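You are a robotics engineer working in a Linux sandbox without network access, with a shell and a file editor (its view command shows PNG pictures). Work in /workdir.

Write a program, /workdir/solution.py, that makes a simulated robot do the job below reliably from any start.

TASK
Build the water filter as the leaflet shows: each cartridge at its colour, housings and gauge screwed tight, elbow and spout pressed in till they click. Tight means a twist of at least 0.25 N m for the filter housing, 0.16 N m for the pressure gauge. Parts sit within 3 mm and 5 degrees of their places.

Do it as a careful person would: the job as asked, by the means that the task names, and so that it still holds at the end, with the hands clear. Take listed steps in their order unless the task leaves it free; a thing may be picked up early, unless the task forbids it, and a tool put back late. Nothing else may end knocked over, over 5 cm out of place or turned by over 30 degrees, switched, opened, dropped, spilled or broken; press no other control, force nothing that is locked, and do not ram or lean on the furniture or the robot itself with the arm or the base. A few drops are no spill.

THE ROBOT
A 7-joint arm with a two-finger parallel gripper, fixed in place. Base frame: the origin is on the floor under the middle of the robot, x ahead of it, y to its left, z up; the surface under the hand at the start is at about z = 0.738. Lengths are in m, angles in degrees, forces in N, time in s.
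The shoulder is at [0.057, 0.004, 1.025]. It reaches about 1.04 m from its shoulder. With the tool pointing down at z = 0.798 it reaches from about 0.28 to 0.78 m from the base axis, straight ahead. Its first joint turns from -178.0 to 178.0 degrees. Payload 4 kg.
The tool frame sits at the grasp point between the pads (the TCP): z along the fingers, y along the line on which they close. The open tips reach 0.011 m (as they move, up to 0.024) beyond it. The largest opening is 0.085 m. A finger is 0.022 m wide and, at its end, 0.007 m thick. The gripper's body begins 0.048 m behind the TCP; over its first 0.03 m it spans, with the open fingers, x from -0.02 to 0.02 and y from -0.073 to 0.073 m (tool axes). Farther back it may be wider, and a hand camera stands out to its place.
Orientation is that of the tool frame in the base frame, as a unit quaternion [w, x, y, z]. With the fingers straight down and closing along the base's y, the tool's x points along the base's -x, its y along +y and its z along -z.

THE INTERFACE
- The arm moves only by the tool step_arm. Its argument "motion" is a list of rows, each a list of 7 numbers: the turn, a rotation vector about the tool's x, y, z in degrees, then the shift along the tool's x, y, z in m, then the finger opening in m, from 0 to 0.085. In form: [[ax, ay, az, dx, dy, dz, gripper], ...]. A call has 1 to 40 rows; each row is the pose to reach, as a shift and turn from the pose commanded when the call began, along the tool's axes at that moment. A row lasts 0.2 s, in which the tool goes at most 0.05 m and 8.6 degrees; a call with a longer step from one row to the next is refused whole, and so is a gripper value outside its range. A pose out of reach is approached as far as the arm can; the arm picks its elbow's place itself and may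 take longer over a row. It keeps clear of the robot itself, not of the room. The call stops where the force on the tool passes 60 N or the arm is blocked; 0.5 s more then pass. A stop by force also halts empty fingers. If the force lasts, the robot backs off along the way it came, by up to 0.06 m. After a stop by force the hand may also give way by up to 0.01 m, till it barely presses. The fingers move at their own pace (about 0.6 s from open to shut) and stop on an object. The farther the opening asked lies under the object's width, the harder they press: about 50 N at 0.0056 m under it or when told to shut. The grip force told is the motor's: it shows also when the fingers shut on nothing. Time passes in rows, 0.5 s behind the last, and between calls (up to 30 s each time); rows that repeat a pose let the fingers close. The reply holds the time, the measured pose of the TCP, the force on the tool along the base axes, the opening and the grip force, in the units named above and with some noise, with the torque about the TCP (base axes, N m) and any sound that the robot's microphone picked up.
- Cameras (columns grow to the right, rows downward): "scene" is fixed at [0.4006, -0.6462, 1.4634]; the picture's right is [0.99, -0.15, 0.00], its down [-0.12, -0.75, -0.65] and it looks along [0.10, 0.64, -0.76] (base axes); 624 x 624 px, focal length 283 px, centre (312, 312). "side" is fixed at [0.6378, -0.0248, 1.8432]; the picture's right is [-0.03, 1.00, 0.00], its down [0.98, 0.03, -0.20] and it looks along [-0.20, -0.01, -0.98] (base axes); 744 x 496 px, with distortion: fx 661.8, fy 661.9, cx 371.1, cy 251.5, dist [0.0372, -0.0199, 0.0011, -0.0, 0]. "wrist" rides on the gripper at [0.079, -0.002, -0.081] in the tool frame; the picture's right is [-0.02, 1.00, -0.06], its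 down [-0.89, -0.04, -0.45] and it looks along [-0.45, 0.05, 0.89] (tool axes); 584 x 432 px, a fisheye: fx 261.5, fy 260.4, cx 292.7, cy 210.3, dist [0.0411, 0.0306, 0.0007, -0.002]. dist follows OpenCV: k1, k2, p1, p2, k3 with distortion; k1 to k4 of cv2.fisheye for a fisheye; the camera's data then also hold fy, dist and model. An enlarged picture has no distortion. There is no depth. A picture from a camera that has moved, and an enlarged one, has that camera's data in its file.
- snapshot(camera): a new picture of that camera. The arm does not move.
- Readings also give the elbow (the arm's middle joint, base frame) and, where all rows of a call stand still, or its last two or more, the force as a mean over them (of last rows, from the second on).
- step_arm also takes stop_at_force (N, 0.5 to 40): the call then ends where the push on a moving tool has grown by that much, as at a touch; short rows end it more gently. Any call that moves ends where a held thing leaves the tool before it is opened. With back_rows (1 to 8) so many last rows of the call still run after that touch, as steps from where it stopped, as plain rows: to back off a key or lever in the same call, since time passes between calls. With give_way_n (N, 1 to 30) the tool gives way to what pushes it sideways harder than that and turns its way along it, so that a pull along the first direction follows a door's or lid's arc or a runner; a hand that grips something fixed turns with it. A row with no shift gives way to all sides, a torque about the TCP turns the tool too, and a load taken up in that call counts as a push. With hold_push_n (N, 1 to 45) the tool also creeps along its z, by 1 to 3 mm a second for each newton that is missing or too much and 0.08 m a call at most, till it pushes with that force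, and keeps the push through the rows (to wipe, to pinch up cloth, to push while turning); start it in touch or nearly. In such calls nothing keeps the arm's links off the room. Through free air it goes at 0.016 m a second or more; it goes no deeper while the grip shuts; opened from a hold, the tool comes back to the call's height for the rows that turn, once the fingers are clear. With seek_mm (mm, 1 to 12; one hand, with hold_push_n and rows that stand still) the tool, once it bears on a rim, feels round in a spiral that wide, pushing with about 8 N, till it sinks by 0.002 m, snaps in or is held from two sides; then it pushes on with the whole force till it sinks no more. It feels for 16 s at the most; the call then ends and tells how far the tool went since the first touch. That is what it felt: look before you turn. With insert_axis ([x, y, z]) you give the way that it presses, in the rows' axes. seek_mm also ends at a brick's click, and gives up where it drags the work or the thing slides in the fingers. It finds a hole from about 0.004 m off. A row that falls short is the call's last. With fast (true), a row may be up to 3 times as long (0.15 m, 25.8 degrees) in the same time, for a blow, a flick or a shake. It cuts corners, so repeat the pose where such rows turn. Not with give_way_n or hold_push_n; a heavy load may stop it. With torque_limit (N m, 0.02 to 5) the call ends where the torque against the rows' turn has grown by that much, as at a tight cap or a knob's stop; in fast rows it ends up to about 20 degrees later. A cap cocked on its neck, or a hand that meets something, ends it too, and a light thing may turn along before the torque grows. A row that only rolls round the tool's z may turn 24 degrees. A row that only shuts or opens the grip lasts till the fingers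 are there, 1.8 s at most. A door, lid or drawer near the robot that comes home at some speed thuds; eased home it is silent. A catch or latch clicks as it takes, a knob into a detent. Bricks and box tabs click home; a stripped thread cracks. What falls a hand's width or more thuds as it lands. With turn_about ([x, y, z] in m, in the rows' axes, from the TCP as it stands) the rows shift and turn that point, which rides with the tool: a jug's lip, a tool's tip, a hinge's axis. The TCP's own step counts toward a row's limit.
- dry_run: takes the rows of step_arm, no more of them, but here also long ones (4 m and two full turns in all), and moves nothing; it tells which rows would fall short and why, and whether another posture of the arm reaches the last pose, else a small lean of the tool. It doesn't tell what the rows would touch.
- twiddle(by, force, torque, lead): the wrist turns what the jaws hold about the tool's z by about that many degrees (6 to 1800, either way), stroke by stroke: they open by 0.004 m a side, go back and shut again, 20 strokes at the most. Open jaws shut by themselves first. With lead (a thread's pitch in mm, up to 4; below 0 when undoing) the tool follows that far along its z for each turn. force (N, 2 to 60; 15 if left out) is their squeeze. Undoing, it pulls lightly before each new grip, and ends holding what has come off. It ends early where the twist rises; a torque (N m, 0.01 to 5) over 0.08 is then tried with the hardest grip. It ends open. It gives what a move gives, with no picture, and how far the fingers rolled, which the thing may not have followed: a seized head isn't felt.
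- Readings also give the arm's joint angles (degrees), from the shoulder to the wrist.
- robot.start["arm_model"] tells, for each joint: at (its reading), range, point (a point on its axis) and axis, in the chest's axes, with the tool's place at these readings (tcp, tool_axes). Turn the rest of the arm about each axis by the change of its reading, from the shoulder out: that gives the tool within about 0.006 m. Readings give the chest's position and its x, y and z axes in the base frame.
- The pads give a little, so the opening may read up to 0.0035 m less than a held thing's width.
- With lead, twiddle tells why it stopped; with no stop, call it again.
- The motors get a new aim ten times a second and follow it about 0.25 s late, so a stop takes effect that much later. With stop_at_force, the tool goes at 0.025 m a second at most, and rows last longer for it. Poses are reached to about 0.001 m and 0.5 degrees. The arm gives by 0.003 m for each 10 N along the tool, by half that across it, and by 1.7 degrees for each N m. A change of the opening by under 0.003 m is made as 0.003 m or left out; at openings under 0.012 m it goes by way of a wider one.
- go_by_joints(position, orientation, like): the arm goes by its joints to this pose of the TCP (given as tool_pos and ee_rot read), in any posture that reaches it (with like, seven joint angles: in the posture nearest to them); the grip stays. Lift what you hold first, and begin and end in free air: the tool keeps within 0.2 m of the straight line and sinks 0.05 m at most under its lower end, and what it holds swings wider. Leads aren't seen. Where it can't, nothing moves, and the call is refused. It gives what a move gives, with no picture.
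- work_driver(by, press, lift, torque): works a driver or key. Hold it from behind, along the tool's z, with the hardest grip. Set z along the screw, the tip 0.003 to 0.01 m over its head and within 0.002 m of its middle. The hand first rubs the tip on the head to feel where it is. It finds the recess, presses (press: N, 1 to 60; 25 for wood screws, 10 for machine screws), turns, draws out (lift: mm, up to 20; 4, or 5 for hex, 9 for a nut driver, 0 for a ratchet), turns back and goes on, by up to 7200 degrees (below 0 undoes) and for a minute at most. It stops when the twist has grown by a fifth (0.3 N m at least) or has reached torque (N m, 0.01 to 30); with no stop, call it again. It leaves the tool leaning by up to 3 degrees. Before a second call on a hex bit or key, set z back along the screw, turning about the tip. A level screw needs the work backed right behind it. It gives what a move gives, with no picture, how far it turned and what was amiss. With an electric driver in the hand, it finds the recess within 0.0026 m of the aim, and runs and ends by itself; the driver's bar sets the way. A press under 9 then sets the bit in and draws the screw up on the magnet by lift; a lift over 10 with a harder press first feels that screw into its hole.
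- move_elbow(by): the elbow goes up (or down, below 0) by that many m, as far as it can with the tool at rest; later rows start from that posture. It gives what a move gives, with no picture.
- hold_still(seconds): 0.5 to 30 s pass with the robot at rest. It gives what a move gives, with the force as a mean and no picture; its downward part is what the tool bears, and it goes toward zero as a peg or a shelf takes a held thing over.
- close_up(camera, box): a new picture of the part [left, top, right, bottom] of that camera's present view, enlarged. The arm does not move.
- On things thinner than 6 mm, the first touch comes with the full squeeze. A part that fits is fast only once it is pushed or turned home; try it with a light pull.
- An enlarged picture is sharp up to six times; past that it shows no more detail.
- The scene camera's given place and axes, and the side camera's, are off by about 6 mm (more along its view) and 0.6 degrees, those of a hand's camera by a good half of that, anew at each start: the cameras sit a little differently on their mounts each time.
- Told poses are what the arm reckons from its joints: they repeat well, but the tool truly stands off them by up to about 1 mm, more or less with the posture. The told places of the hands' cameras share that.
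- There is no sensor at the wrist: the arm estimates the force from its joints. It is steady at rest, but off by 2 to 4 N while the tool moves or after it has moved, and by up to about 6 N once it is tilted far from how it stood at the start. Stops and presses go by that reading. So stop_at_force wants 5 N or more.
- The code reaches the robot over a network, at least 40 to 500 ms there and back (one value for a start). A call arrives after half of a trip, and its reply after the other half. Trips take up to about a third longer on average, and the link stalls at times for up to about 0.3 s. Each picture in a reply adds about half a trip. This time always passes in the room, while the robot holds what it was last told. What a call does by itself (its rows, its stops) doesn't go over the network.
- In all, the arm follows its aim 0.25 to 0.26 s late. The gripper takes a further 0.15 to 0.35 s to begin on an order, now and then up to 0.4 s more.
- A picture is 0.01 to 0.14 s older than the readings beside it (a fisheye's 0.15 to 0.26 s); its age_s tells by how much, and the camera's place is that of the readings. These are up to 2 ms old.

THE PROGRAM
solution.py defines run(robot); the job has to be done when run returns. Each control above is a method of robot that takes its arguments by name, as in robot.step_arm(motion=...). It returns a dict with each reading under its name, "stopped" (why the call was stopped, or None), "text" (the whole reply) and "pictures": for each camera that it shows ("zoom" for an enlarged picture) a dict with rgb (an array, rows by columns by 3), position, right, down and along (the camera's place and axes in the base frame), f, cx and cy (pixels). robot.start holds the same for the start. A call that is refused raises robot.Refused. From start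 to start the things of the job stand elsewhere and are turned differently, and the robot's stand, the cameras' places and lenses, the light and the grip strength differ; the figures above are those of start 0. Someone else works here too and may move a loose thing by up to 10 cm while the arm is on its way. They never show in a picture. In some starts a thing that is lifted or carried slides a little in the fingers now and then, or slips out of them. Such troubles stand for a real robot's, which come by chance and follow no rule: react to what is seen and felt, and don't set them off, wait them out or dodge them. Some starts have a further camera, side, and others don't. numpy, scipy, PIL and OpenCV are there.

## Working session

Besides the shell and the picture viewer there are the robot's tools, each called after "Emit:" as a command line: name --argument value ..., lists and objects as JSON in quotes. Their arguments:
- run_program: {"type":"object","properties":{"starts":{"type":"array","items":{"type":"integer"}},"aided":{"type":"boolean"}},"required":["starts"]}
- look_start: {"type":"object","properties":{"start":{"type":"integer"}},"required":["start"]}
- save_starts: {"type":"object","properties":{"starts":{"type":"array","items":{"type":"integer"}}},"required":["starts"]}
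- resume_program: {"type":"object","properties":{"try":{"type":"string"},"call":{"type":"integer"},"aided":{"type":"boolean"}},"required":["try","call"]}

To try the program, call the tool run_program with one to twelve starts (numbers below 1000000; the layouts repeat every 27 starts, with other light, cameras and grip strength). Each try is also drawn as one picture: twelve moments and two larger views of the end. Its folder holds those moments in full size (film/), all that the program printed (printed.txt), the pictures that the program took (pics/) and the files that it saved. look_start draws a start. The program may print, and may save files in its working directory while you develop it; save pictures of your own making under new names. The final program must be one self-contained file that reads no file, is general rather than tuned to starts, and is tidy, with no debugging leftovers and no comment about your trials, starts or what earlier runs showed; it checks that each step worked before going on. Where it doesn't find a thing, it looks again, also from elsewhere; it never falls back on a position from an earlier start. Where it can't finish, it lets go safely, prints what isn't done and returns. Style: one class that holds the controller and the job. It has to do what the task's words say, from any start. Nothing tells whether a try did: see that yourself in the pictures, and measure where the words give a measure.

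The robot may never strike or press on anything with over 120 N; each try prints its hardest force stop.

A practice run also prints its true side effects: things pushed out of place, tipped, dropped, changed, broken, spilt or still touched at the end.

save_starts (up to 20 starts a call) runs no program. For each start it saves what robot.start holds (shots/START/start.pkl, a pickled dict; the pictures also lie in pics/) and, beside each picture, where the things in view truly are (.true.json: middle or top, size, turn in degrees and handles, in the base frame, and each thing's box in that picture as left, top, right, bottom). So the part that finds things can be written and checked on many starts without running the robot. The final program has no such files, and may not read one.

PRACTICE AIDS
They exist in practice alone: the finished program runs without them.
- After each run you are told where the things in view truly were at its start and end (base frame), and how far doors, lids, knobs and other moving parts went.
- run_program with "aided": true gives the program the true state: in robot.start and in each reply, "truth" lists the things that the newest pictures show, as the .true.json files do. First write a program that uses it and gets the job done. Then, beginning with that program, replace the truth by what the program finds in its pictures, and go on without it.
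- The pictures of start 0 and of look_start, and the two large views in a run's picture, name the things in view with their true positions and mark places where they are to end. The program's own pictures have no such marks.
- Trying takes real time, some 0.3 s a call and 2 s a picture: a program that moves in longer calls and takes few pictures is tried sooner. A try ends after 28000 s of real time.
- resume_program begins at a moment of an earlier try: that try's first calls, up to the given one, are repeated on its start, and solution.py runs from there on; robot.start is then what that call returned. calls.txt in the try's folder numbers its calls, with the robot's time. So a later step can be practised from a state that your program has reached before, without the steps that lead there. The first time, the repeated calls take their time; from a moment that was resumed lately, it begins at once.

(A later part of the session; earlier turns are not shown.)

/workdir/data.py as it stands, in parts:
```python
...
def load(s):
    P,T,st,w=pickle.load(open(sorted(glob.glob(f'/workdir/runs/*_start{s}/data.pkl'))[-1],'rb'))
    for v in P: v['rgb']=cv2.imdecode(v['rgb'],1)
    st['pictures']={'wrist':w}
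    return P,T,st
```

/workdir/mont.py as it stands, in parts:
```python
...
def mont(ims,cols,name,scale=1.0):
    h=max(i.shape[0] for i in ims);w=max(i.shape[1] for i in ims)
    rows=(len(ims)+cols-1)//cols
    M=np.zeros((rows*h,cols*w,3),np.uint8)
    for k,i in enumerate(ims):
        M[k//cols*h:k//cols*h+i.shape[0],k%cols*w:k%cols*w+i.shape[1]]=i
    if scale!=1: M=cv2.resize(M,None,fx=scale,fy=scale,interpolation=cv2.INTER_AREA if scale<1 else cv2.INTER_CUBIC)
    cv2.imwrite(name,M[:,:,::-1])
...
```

View /tmp/a.png

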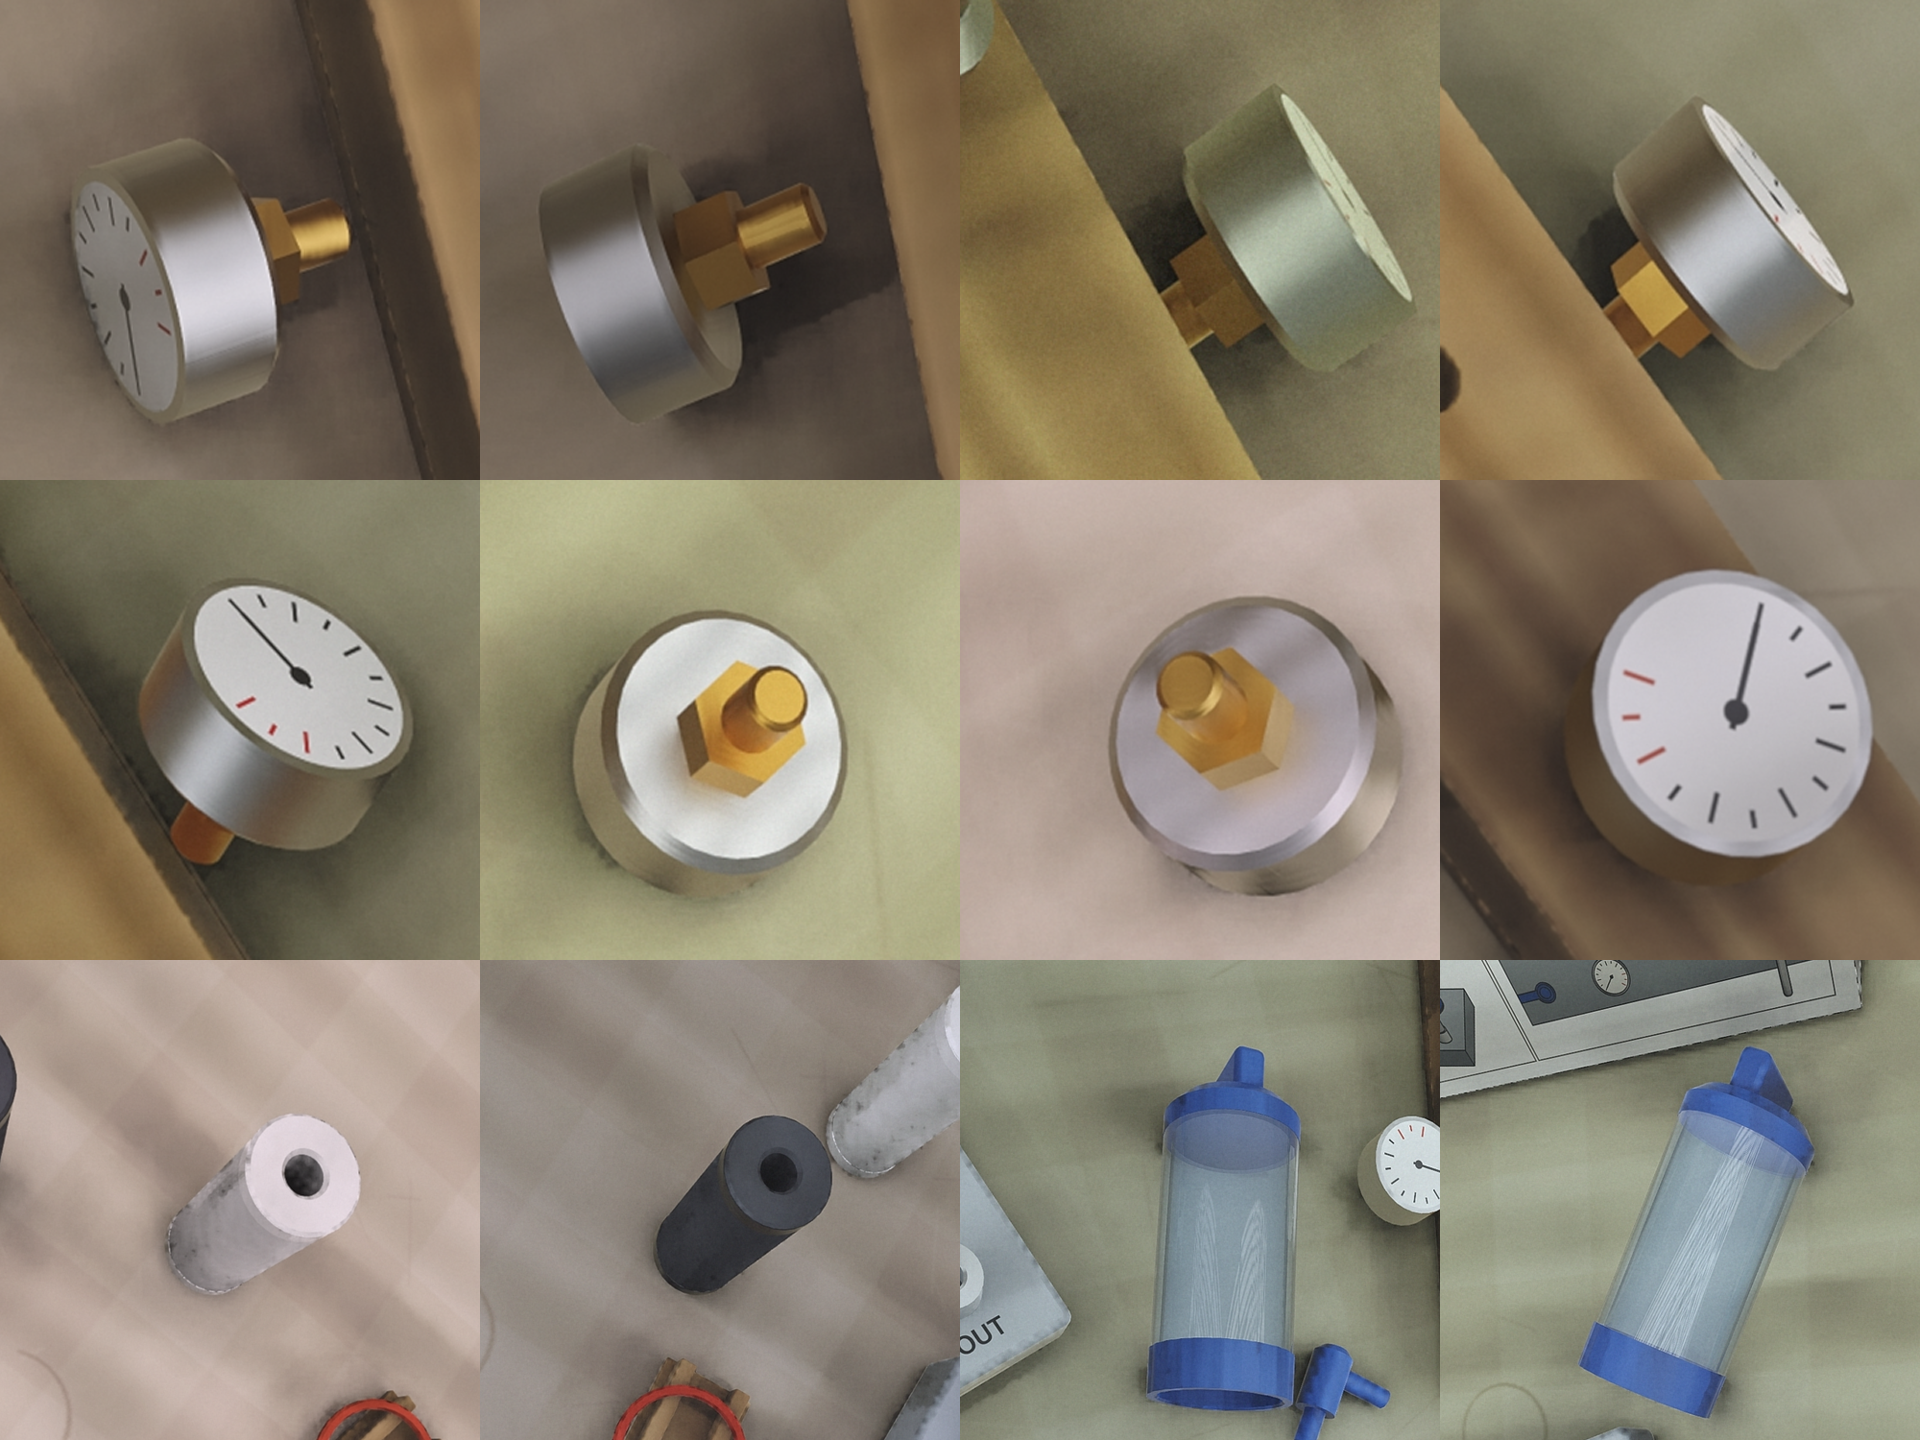

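```bash
cd /workdir && ls . dev runs && cat data.py && cat dev/kin.py
```

```text
.:
data.py
dev
mont.py
pics
pr.sh
runs
shots
show.py
solution.py
start0
tr.py

dev:
common0.py
e1.py
e10.py
e11.py
e2.py
e3.py
e4.py
e5.py
e6.py
e7.py
e8.py
e9.py
he0.npy
kin.py
m1.py
m2.py
m3.py
v0.py

runs:
003_start0
004_start0
005_start0
006_start0
007_start0
008_start0
009_start0
010_start0
011_start0
012_start0
013_start0
014_start0
015_start0
016_start1
016_start13
016_start17
016_start2
016_start3
016_start8
017_start10
017_start15
017_start16
017_start18
017_start20
017_start22
017_start23
017_start24
017_start4
017_start5
017_start7
017_start9
import pickle,glob,cv2
def load(s):
    P,T,st,w=pickle.load(open(sorted(glob.glob(f'/workdir/runs/*_start{s}/data.pkl'))[-1],'rb'))
    for v in P: v['rgb']=cv2.imdecode(v['rgb'],1)
    st['pictures']={'wrist':w}
    return P,T,st
import numpy as np, cv2, pickle, time
from scipy.spatial.transform import Rotation as Rot
def q2R(q): return Rot.from_quat([q[1],q[2],q[3],q[0]]).as_matrix()
def R2q(R):
    x,y,z,w=Rot.from_matrix(R).as_quat(); return [float(w),float(x),float(y),float(z)]
def rot(axis,deg):
    return cv2.Rodrigues(np.asarray(axis,float)*np.radians(deg))[0]
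X,Y,Z=np.eye(3)
DOWN=np.diag([-1.,1,-1])
def down(yaw=0,pitch=0,roll=0): return rot(Z,yaw)@rot(Y,-pitch)@DOWN@rot(Z,roll)
class Kin:
    def __init__(s,start):
        m=start['arm_model'];A=np.array(start['chest axes']).T;c=np.array(start['chest position'])
        s.at=np.array(m['at']);s.rng=np.array(m['range']);s.pt=np.array(m['point'])@A.T+c;s.ax=np.array(m['axis'])@A.T
        s.ax/=np.linalg.norm(s.ax,axis=1)[:,None]
        s.p0=np.array(start['tool_pos']);s.R0=q2R(start['ee_rot'])
    def fk(s,q):
        R=np.eye(3);t=np.zeros(3);P=[];A=[]
        for a,p,d in zip(s.ax,s.pt,np.asarray(q)-s.at):
            P.append(R@p+t);A.append(R@a)
            r=rot(a,d);t=t+R@(p-r@p);R=R@r
        return R@s.p0+t,R@s.R0,np.array(P),np.array(A)
    def ik(s,p,R,q,w=(1,1,0.05,1,1,1,1),it=60):
        q=np.array(q,float);W=np.array(w,float)
        for _ in range(it):
            pp,RR,P,A=s.fk(q)
            e=np.r_[p-pp,0.3*Rot.from_matrix(R@RR.T).as_rotvec()]
            if np.linalg.norm(e)<1e-4: return q
            e*=min(1,0.1/np.linalg.norm(e))
            J=np.r_[np.cross(A,pp-P).T,0.3*A.T]*W
            q=np.clip(q+np.degrees(W*(J.T@np.linalg.solve(J@J.T+1e-4*np.eye(6),e))),*s.rng.T)
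        return None
def aim(heading=0,lean=0,roll=0): return rot(Z,heading)@rot(Y,-lean)@np.diag([1.,-1,-1])@rot(Z,roll)
def srs(p,R,psis=(0,),S=np.array([.06,0,1.025]),L1=.4208,L2=.3144,L3=.3097):
    W=p-L3*R[:,2];d=np.linalg.norm(W-S);c4=(d*d-L1*L1-L2*L2)/(2*L1*L2)
    if abs(c4)>1: return []
    q4=np.degrees(np.arccos(c4));n=(W-S)/d;a=(d*d+L1*L1-L2*L2)/(2*d);h=np.sqrt(L1*L1-a*a)
    up=Z-n*n[2];up/=np.linalg.norm(up);out=[]
    for psi in psis:
        E=S+a*n+h*(rot(n,psi)@up);u=(E-S)/L1;f=(W-E)/L2
        for s2 in(1,-1):
            q1=np.degrees(np.arctan2(s2*u[1],s2*u[0]));q2=s2*np.degrees(np.arccos(u[2]))
            A=rot(Z,q1)@rot(Y,q2);g=A.T@f;q3=np.degrees(np.arctan2(g[1],g[0]))
            B=(A@rot(Z,q3)@rot(Y,q4)).T@R@np.diag([-1.,-1,1])
            for s6 in(1,-1):
                out.append([q1,q2,-q3,q4,-np.degrees(np.arctan2(s6*B[1,2],s6*B[0,2])),s6*np.degrees(np.arccos(B[2,2])),-np.degrees(np.arctan2(s6*B[2,1],-s6*B[2,0]))])
    return np.array(out)
class Ctl:
    def __init__(s,robot):
        s.robot=robot;s.r=robot.start;s.g=0.085
        s.rng=np.array([[-175.0, 175.0], [-126.0, 126.0], [-175.0, 175.0], [2.0, 145.0], [-175.0, 175.0], [-117.0, 117.0], [-175.0, 175.0]]);s.pics=[];s.truth=robot.start.get('truth')
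    p=property(lambda s:np.array(s.r['tool_pos']));R=property(lambda s:q2R(s.r['ee_rot']));q=property(lambda s:np.array(s.r['joint angles']))
    def log(s,tag):
        r=s.r;print(tag,{k:v for k,v in r.items() if k not in('text','truth','pictures','chest axes','chest position','elbow',"joints allow a turn about the tool's z of",'arm_model') and v is not None})
    def jump(s,p,R):
        p=np.array(p,float);Q=srs(p,R,(0,-25,25,-50,50))
        Q=[q for q in Q if np.all(q>s.rng[:,0]+4) and np.all(q<s.rng[:,1]-4)]
        if not Q: print('no ik',p);return False
        q=min(Q,key=lambda q:abs(q[2])+.3*abs(q[4])+.1*abs(q[6]))
        try: s.r=s.robot.go_by_joints(position=p.tolist(),orientation=R2q(R),like=q.tolist())
        except s.robot.Refused as e: print('refused',e,q,s.q);return False
        s.want=q;return True
    def rel(s,dp,rv=(0,0,0),g=None,step=0.04,still=0,turn=8,**kw):
        if g is not None: s.g=g
        dp=np.array(dp,float);rv=np.array(rv,float)
        n=min(40-still,int(max(np.linalg.norm(dp)/step,np.linalg.norm(rv)/turn,0))+1)
        s.r=s.robot.step_arm(motion=[[*map(float,rv*min(k,n)/n),*map(float,dp*min(k,n)/n),float(s.g)] for k in range(1,n+1+still)],**kw)
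        return s.r
    def move(s,p,R=None,**kw):
        R=s.R if R is None else R
        return s.rel(s.R.T@(np.array(p)-s.p),Rot.from_matrix(s.R.T@R).as_rotvec(degrees=True),**kw)
    def snap(s,cam='wrist',box=None,tag=''):
        r=s.robot.snapshot(camera=cam) if box is None else s.robot.close_up(camera=cam,box=[int(b) for b in box])
        v=dict(next(iter(r['pictures'].values())));v.update(tag=tag,cam=cam,reply={k:w for k,w in r.items() if k!='pictures'},p=s.p,R=s.R,gap=s.r['finger_gap'])
        s.pics.append(v);return v
    def zoom(s,cam,P,half,tag=''):
        c=ST['pictures'][cam]
        if cam=='wrist':
            R0=q2R(ST['ee_rot']);P=R0@(s.R.T@(np.array(P)-s.p))+ST['tool_pos']
        d=np.array([c['right'],c['down'],c['along']])@(np.array(P)-c['position']);xy=d[:2]/d[2]
        if cam=='wrist': r=np.linalg.norm(xy)+1e-9;t=np.arctan(r);xy=xy/r*t*(1+c['dist'][0]*t*t+c['dist'][1]*t**4)
        u,v=c['f']*xy+[c['cx'],c['cy']];h=c['f']*half/np.linalg.norm(d);H,W=c['rgb'].shape[:2]
        return s.snap(cam,[max(u-h,0),max(v-h,0),min(u+h,W),min(v+h,H)],tag)
    def save(s): pickle.dump(s.pics,open('mypics.pkl','wb'))
    def t(s,name): return [t for t in s.truth if name in t['name']]
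    def look(s,P,heading,lean,dist,roll=0):
        R=aim(heading,lean,roll);return s.jump(np.array(P)-R@(np.array([.08,0,-.083])+dist*np.array([-.55,0,.835])),R)
```

```bash
cd /workdir && cat dev/v0.py && cat dev/e11.py && cat tr.py mont.py show.py pr.sh
```

```text
import sys;sys.path[:0]=['/workdir','/workdir/dev']
from kin import *
from mont import mont
from scipy.optimize import least_squares
from scipy import ndimage as ndi
np.set_printoptions(precision=4,suppress=True,linewidth=170)
def camT(v,he=np.zeros(6)):
    M=np.array([v['right'],v['down'],v['along']]).T
    return v['position']+M@he[:3],M@cv2.Rodrigues(np.array(he[3:],float))[0]
def proj(v,P,he=np.zeros(6)):
    C,M=camT(v,he);d=(P-C)@M;xy=d[...,:2]/d[...,2:]
    if v.get('model')=='fisheye':
        r=np.linalg.norm(xy,axis=-1,keepdims=True)+1e-9;t=np.arctan(r);k=v['dist'];xy=xy/r*t*(1+k[0]*t**2+k[1]*t**4+k[2]*t**6+k[3]*t**8)
    return xy*[v['f'],v.get('fy',v['f'])]+[v['cx']-.5,v['cy']-.5]
def ortho(v,O,ex,ey,w,h,res,he=np.zeros(6),grid=.01):
    u,w_=np.meshgrid(np.arange(-w,w,res),np.arange(h,-h,-res));P=O+u[...,None]*ex+w_[...,None]*ey
    uv=proj(v,P,he).astype(np.float32);im=cv2.remap(v['rgb'],uv[...,0],uv[...,1],cv2.INTER_CUBIC)
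    if grid:
        for a in np.arange(-int(w/grid),int(w/grid)+1):
            for b in np.arange(-int(h/grid),int(h/grid)+1):
                cv2.circle(im,(round((a*grid+w)/res),round((h-b*grid)/res)),1 if a%5 or b%5 else 3,(255,0,0),-1)
    return im
A_=np.linspace(0,2*np.pi,48,endpoint=False)
def disc(x,y,z,r): return np.c_[x+r*np.cos(A_),y+r*np.sin(A_),0*A_+z]
def rect(x,y,z,w,h): return np.array([[x+a*w/2,y+b*h/2,z] for a in(-1,1) for b in(-1,1)])
def lathe(*rz): return np.vstack([disc(0,0,z,r) for r,z in rz])
def chan(v,name):
    if name[0]=='-': return -chan(v,name[1:])
    if name not in v:
        I=cv2.GaussianBlur(v['rgb'].astype(np.float32),(0,0),.8);r,g,b=I.transpose(2,0,1);s=r+g+b+30
        v[name]={'light':lambda:I.mean(2)/255,'blue':lambda:(b-r)/s*2,'red':lambda:(r-g)/s*2,'yellow':lambda:(r-b)/s*2,'any':lambda:I/255}[name]()
    return v[name]
def samples(v,solids,he,rng,sp=4):
    out=[];off=0;H=[]
    for V,*_ in solids:
        uv=proj(v,V,he).astype(np.float32);h=cv2.convexHull(uv,returnPoints=False)[:,0];H.append((uv,h))
    for k,(V,ch,hid) in enumerate(solids):
        uv,a=H[k];b=np.roll(a,-1);e=uv[b]-uv[a];L=np.linalg.norm(e,axis=1)+1e-9;cs=np.r_[0,np.cumsum(L)]
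        if ch:
            s=np.arange(sp/2,cs[-1],sp);i=np.searchsorted(cs,s)-1;t=(s-cs[i])/L[i];p=uv[a[i]]+e[i]*t[:,None];n=np.c_[e[i,1],-e[i,0]]/L[i,None]
            ok=np.array([all(cv2.pointPolygonTest(H[j][0][H[j][1]],tuple(map(float,q)),True)<-2 for j in hid if j!=k) for q in p],bool)
            d=np.arange(-rng-1,rng+1.01,.5);q=(p[:,None]+d[None,:,None]*n[:,None]).astype(np.float32)
            pr=cv2.remap(chan(v,ch),q[...,0],q[...,1],cv2.INTER_CUBIC,borderMode=cv2.BORDER_REPLICATE)
            g=pr[:,:-2]-pr[:,2:]
            if g.ndim==3: g=np.linalg.norm(g,axis=2)
            j=np.argmax((g*np.exp(-(d[1:-1]/rng)**2))[:,1:-1],1)+1;r=np.arange(len(j));g0,g1,g2=g[r,j-1],g[r,j],g[r,j+1]
            o=d[1:-1][j]+.5*np.clip((g0-g2)/(2*np.minimum(g0-2*g1+g2,-1e-6)),-1,1)
            ok&=(g1>.012)&(p.min(1)>3)&(p.max(1)<v['rgb'].shape[0]-3)
            out.append(np.c_[a[i]+off,b[i]+off,t,n,((p+o[:,None]*n)*n).sum(1),0*t+k,p+o[:,None]*n][ok])
        off+=len(V)
    return np.vstack(out),H
def fit(views,model,x0,sig,rngs=(8,5,3,2,2),sp=4):
    """model(x,i)->(solids,he)"""
    x0=np.array(x0,float);sig=np.array(sig,float);z=np.zeros(len(x0))
    for rng in rngs:
        S=[samples(v,*model(x0+z*sig,i),rng,sp)[0] for i,v in enumerate(views)]
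        def res(z):
            o=[]
            for i,(v,s) in enumerate(zip(views,S)):
                so,he=model(x0+z*sig,i);V=np.vstack([q[0] for q in so]);P=V[s[:,0].astype(int)]*(1-s[:,2:3])+V[s[:,1].astype(int)]*s[:,2:3]
                o.append((proj(v,P,he)*s[:,3:5]).sum(1)-s[:,5])
            return np.concatenate(o)
        r=res(z);J=np.array([(res(z+1e-3*e)-r)/1e-3 for e in np.eye(len(z))]).T;dz=0*z
        for k in range(12):
            w=1/(1+((r+J@dz)/(rng/4 if k>2 else rng))**2)**2
            dz=-np.linalg.solve(J.T@(J*w[:,None])+np.eye(len(z)),J.T@(w*r)+z)
        z=z+dz
    r=res(z);print('med',np.median(abs(r)),'in',np.mean(abs(r)<1),len(r))
    return x0+z*sig
def draw(v,solids,he,k=1):
    im=cv2.resize(v['rgb'],None,fx=k,fy=k,interpolation=cv2.INTER_CUBIC)
    for V,*_ in solids:
        uv=((proj(v,V,he)+.5)*k-.5).astype(np.float32);cv2.polylines(im,[(cv2.convexHull(uv)*16).astype(np.int32)],True,(0,255,0),1,cv2.LINE_AA,4)
    return im
def run(robot):
    c=Ctl(robot);st=robot.start;w=st['pictures']['wrist'];R0=q2R(st['ee_rot']);cam=R0.T@(w['position']-st['tool_pos'])
    globals()['ST']=st;T=list(st['truth'])
    def ok(p,R): return any(np.all(q>c.rng[:,0]+[4,4,4,15,4,4,4]) and np.all(q<c.rng[:,1]-4) for q in srs(p,R,(0,)))
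    def look(P,az,off,roll,dist):
        for o in (off,off+10,off+20):
            A=aim(az,o,roll);R=A@rot(Y,10);p=P-dist*A[:,2]-R@cam
            if ok(p,R) and p[2]>.95 and (p[0]<.66 or p[2]>1.05 or abs(p[1])>.42): return c.jump(p,R)
        if dist<.5: return look(P,az,off,roll,dist+.06)
    try:
        c.move([.4,0,1.15]);c.jump([.4,0,1.15],aim(0))
        B=[t for t in T if 'base' in t['name']][0]['centre'];a0=np.degrees(np.arctan2(B[1],B[0]-.06))
        for rad,lean,hs in ((.55,15,(35,0,-35)),(.70,22,a0+np.array((-45,-25,-5,15,35))),(.42,15,a0+np.array((40,10,-20,-50)))):
            for h in hs:
                R=aim(h,lean);c.jump(np.array([.06,0,1.19])+rot(Z,h)@X*rad-R@cam,R);v=c.snap(tag='survey')
                T+=[t for t in v['reply']['truth'] if not any(o['name']==t['name'] and np.linalg.norm(np.subtract(o['centre'],t['centre']))<.005 for o in T)]
        az=lambda P:np.degrees(np.arctan2(P[1],P[0]-.06))
        P=np.array([t for t in T if 'base' in t['name']][0]['centre'])
        for a,o,r in ((0,25,0),(70,20,-20),(0,15,160),(-70,20,20)):
            if look(P,az(P)+a,o,r,.4): c.zoom('wrist',P,.19,'base')
        ring=0
        for t in sorted(T,key=lambda t:az(t['centre'])):
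            n=t['name'];P=np.array(t['centre'])
            if any(k in n for k in('base','block','rest','leaflet')): continue
            if 'ring' in n:
                ring+=1
                if ring>1: continue
            for a in(-50,50):
                if look(P,az(P)+a,25,a,.34): c.zoom('wrist',P,.06 if max(t['size'])<.07 else .1,n)['want']=t
        c.jump([.45,0,1.15],aim(0));S=st['pictures']['scene']['position'];sg=np.sign(S[1])
        c.jump([.5,sg*.2,1.25],aim(sg*80,90));c.snap(tag='mast')
        for P in (S,S-[0,0,.1]): print(S,robot.dry_run(motion=[[0,0,0,*map(float,c.R.T@(P-c.p)),.085]])['text'][:200])
    finally:
        for v in c.pics: v['rgb']=cv2.imencode('.png',v['rgb'])[1]
        pickle.dump((c.pics,T,{k:v for k,v in st.items() if k!='pictures'},w),open('data.pkl','wb'))
import json,glob,sys,pickle,os
def truth(s):
    out=[]
    for f in sorted(glob.glob(f'shots/{s}/pics/*.true.json')):
        for t in json.load(open(f))['things']:
            if not any(o['name']==t['name'] and o['centre']==t['centre'] for o in out): out.append(t)
    return out
if __name__=='__main__':
  for s in map(int,sys.argv[1:]):
    d=pickle.load(open(f'shots/{s}/start.pkl','rb'))
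    print('==',s,d['tool_pos'],d['ee_rot'],list(d['pictures']),d['pictures']['scene']['position'],d['joint angles'])
    for t in sorted(truth(s),key=lambda t:t['name']):
        print('  ',t['name'],t['centre'],t['size'],t['yaw'],t['tilt'],t['foot_top_z'],{k:v for k,v in t.items() if k not in('name','centre','size','yaw','tilt','foot_top_z','box')} or '')
import pickle,numpy as np,cv2,sys
def mont(ims,cols,name,scale=1.0):
    h=max(i.shape[0] for i in ims);w=max(i.shape[1] for i in ims)
    rows=(len(ims)+cols-1)//cols
    M=np.zeros((rows*h,cols*w,3),np.uint8)
    for k,i in enumerate(ims):
        M[k//cols*h:k//cols*h+i.shape[0],k%cols*w:k%cols*w+i.shape[1]]=i
    if scale!=1: M=cv2.resize(M,None,fx=scale,fy=scale,interpolation=cv2.INTER_AREA if scale<1 else cv2.INTER_CUBIC)
    cv2.imwrite(name,M[:,:,::-1])
if __name__=='__main__':
  for j in range(3):
    ims=[]
    for s in range(j*9,j*9+9):
        d=pickle.load(open(f'shots/{s}/start.pkl','rb'))
        i=d['pictures']['side']['rgb'].copy(); cv2.putText(i,str(s),(10,30),0,1,(255,0,0),2); ims.append(i)
    mont(ims,3,f'/tmp/m{j}.png',0.9)
import sys,glob,pickle,cv2
from mont import mont
d=sorted(glob.glob('runs/*'))[-1] if len(sys.argv)<2 or sys.argv[1]=='-' else glob.glob(f'runs/{sys.argv[1]}*')[0]
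P=pickle.load(open(d+'/mypics.pkl','rb'));ims=[]
for i,p in enumerate(P):
    im=cv2.resize(p['rgb'],(400,400*p['rgb'].shape[0]//p['rgb'].shape[1]),interpolation=cv2.INTER_AREA);cv2.putText(im,f"{i} {p['tag']}",(5,20),0,.6,(255,255,0),2);ims.append(im)
mont(ims,5,'/tmp/a.png')
d=$(ls -d runs/* | tail -1); echo $d; sed -e "s/'joint angles': \[[^]]*\]//; s/'ee_rot': \[[^]]*\], //; s/'stopped in row.*//" $d/printed.txt | cut -c1-420
```

```bash
cd /workdir && cat > /tmp/s.py <<'E'
import sys;sys.path.insert(0,'/workdir')
from data import load
from mont import mont
import numpy as np
P,T,st=load(9)
print([v['tag'] for v in P])
for t in T: print({k:v for k,v in t.items() if k!='box'})
print({k:v for k,v in P[0].items() if k not in('rgb','reply')})
print({k:v for k,v in P[12].items() if k not in('rgb','reply')})
print({k:v for k,v in st.items() if k not in('pictures','truth')})
mont([v['rgb'] for v in P[:12]],3,'/tmp/a.png')
mont([v['rgb'] for v in P[12:36]],6,'/tmp/b.png',.55)
E
python /tmp/s.py
```

```text
['survey', 'survey', 'survey', 'survey', 'survey', 'survey', 'survey', 'survey', 'survey', 'survey', 'survey', 'survey', 'base', 'base', 'base', 'base', 'pressure gauge', 'pressure gauge', 'swan-neck spout', 'swan-neck spout', 'inlet elbow', 'inlet elbow', 'steel drinking cup', 'steel drinking cup', 'filter housing', 'filter housing', 'filter housing', 'filter housing', 'filter housing', 'filter housing', 'sealing ring', 'sealing ring', 'black cartridge', 'white cartridge', 'white cartridge', 'orange cartridge', 'orange cartridge', 'mast']
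{'name': 'filter base', 'centre': [0.503, 0.093, 0.761], 'size': [0.308, 0.144, 0.057], 'yaw': -101.0, 'tilt': 0, 'foot_top_z': [0.733, 0.79]}
{'name': 'sealing ring', 'centre': [0.551, 0.313, 0.751], 'size': [0.055, 0.055, 0.004], 'yaw': -124.0, 'tilt': 0, 'foot_top_z': [0.749, 0.753]}
{'name': 'white cartridge', 'centre': [0.667, 0.405, 0.781], 'size': [0.037, 0.035, 0.096], 'yaw': -89.0, 'tilt': 0, 'foot_top_z': [0.733, 0.829]}
{'name': 'sealing ring', 'centre': [0.639, 0.292, 0.751], 'size': [0.055, 0.055, 0.004], 'yaw': 73.0, 'tilt': 0, 'foot_top_z': [0.749, 0.753]}
{'name': 'black cartridge', 'centre': [0.834, 0.405, 0.781], 'size': [0.037, 0.035, 0.096], 'yaw': -87.0, 'tilt': 0, 'foot_top_z': [0.733, 0.829]}
{'name': 'sealing ring', 'centre': [0.725, 0.27, 0.751], 'size': [0.055, 0.055, 0.004], 'yaw': -104.0, 'tilt': 0, 'foot_top_z': [0.749, 0.753]}
{'name': 'orange cartridge', 'centre': [0.522, 0.474, 0.781], 'size': [0.037, 0.035, 0.096], 'yaw': -67.0, 'tilt': 0, 'foot_top_z': [0.733, 0.829]}
{'name': 'filter housing', 'centre': [0.392, -0.091, 0.759], 'size': [0.055, 0.055, 0.126], 'yaw': -22.0, 'tilt': 91, 'foot_top_z': [0.731, 0.788]}
{'name': 'filter housing', 'centre': [0.49, -0.153, 0.759], 'size': [0.055, 0.055, 0.126], 'yaw': 52.0, 'tilt': 91, 'foot_top_z': [0.731, 0.788]}
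{'name': 'filter housing', 'centre': [0.664, -0.192, 0.759], 'size': [0.055, 0.055, 0.126], 'yaw': 61.0, 'tilt': 91, 'foot_top_z': [0.731, 0.788]}
{'name': 'pressure gauge', 'centre': [0.45, -0.332, 0.746], 'size': [0.038, 0.038, 0.038], 'yaw': 153.0, 'tilt': 56, 'foot_top_z': [0.714, 0.779]}
{'name': 'inlet elbow', 'centre': [0.385, -0.21, 0.74], 'size': [0.039, 0.017, 0.043], 'yaw': 83.0, 'tilt': 90, 'foot_top_z': [0.729, 0.751]}
{'name': 'swan-neck spout', 'centre': [0.543, -0.329, 0.817], 'size': [0.017, 0.067, 0.151], 'yaw': -9.0, 'tilt': 4, 'foot_top_z': [0.739, 0.894]}
{'name': 'fitting block', 'centre': [0.467, -0.287, 0.745], 'size': [0.058, 0.221, 0.025], 'yaw': -99.0, 'tilt': 0, 'foot_top_z': [0.733, 0.758]}
{'name': 'seal rest', 'centre': [0.639, 0.292, 0.741], 'size': [0.04, 0.252, 0.016], 'yaw': -104.0, 'tilt': 0, 'foot_top_z': [0.733, 0.749]}
{'name': 'leaflet', 'centre': [0.872, 0.099, 0.865], 'size': [0.42, 0.193, 0.265], 'yaw': -112.0, 'tilt': 0, 'foot_top_z': [0.733, 0.998]}
{'name': 'steel drinking cup', 'centre': [0.87, -0.487, 0.787], 'size': [0.083, 0.083, 0.108], 'yaw': -43.0, 'tilt': 0, 'foot_top_z': [0.733, 0.84]}
{'position': array([0.511 , 0.3154, 1.1899]), 'right': array([ 0.5088, -0.8604,  0.0301]), 'down': array([-0.8425, -0.4904,  0.2229]), 'along': array([-0.177 , -0.1388, -0.9744]), 'f': 249.9, 'cx': 287.0, 'cy': 206.1, 'fy': 248.9, 'dist': array([ 0.0502,  0.0514, -0.0008, -0.002 ]), 'model': 'fisheye', 'age_s': 0.17, 'tag': 'survey', 'cam': 'wrist', 'p': array([0.4623, 0.2822, 1.0871]), 'R': array([[ 0.79076319,  0.57543624,  0.20872637],
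       [ 0.5557396 , -0.81784408,  0.14928014],
       [ 0.25660683, -0.00204773, -0.9665137 ]]), 'gap': 0.0853}
{'position': array([0.3127, 0.0526, 1.1786]), 'right': array([ 0.1199, -0.9928,  0.0011]), 'down': array([-0.985 , -0.1191, -0.1247]), 'along': array([ 0.1239,  0.0139, -0.9922]), 'f': 579.3, 'cx': 322.9, 'cy': 523.7, 'age_s': 0.16, 'tag': 'base', 'cam': 'wrist', 'p': array([0.2929, 0.0493, 1.0618]), 'R': array([[ 8.01374865e-01,  2.02509363e-01,  5.62839483e-01],
       [ 1.65345450e-01, -9.79280119e-01,  1.16924466e-01],
       [ 5.74855815e-01, -6.37381103e-04, -8.18254475e-01]]), 'gap': 0.0853}
{'stopped': None, 'text': 'time_s: 0.0\ntool_pos: [0.4759, -0.2623, 1.0346]\nee_rot: [0.0, 0.0, 1.0, -0.001]\nforce: [0.0, 0.0, 0.0]\ntorque: [0.0, 0.0, 0.0]\nfinger_gap: 0.0853\ngrip_force: 0.0\njoint angles: [-12.8, 27.4, 32.3, 76.1, -14.4, 80.5, -135.5]\nelbow: [0.2499, -0.0501, 1.3971]\nchest position: [-0.0001, -0.0001, 1.0247]\nchest axes: [[1.0, 0.0, 0.0], [0.0, 1.0, 0.0], [0.0, 0.0, 1.0]]', 'time_s': 0.0, 'tool_pos': [0.4759, -0.2623, 1.0346], 'ee_rot': [0.0, 0.0, 1.0, -0.001], 'force': [0.0, 0.0, 0.0], 'torque': [0.0, 0.0, 0.0], 'finger_gap': 0.0853, 'grip_force': 0.0, 'joint angles': [-12.8, 27.4, 32.3, 76.1, -14.4, 80.5, -135.5], 'elbow': [0.2499, -0.0501, 1.3971], 'chest position': [-0.0001, -0.0001, 1.0247], 'chest axes': [[1.0, 0.0, 0.0], [0.0, 1.0, 0.0], [0.0, 0.0, 1.0]], 'arm_model': {'at': [-12.79, 27.35, 32.27, 76.09, -14.39, 80.52, -135.51], 'range': [[-175.0, 175.0], [-126.0, 126.0], [-175.0, 175.0], [2.0, 145.0], [-175.0, 175.0], [-117.0, 117.0], [-175.0, 175.0]], 'point': [[0.06, 0.0, -0.1284], [0.0588, -0.0052, 0.0], [0.1517, -0.0329, 0.1869], [0.2501, -0.0497, 0.3722], [0.4009, -0.1892, 0.3365], [0.4756, -0.2623, 0.3191], [0.4758, -0.2623, 0.1517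]], 'axis': [[0.0, 0.0, 1.0], [0.2214, 0.9752, 0.0], [-0.4481, 0.1017, -0.8882], [0.6497, 0.7195, -0.2453], [-0.7038, 0.6913, 0.1637], [0.7007, 0.7134, -0.0002], [-0.0007, 0.0009, 1.0]], 'slides': [False, False, False, False, False, False, False], 'tcp': [0.4759, -0.2624, 0.0096], 'tool_axes': [[-1.0, 0.0, -0.0007], [0.0, 1.0, -0.0009], [0.0007, -0.0009, -1.0]]}}
```

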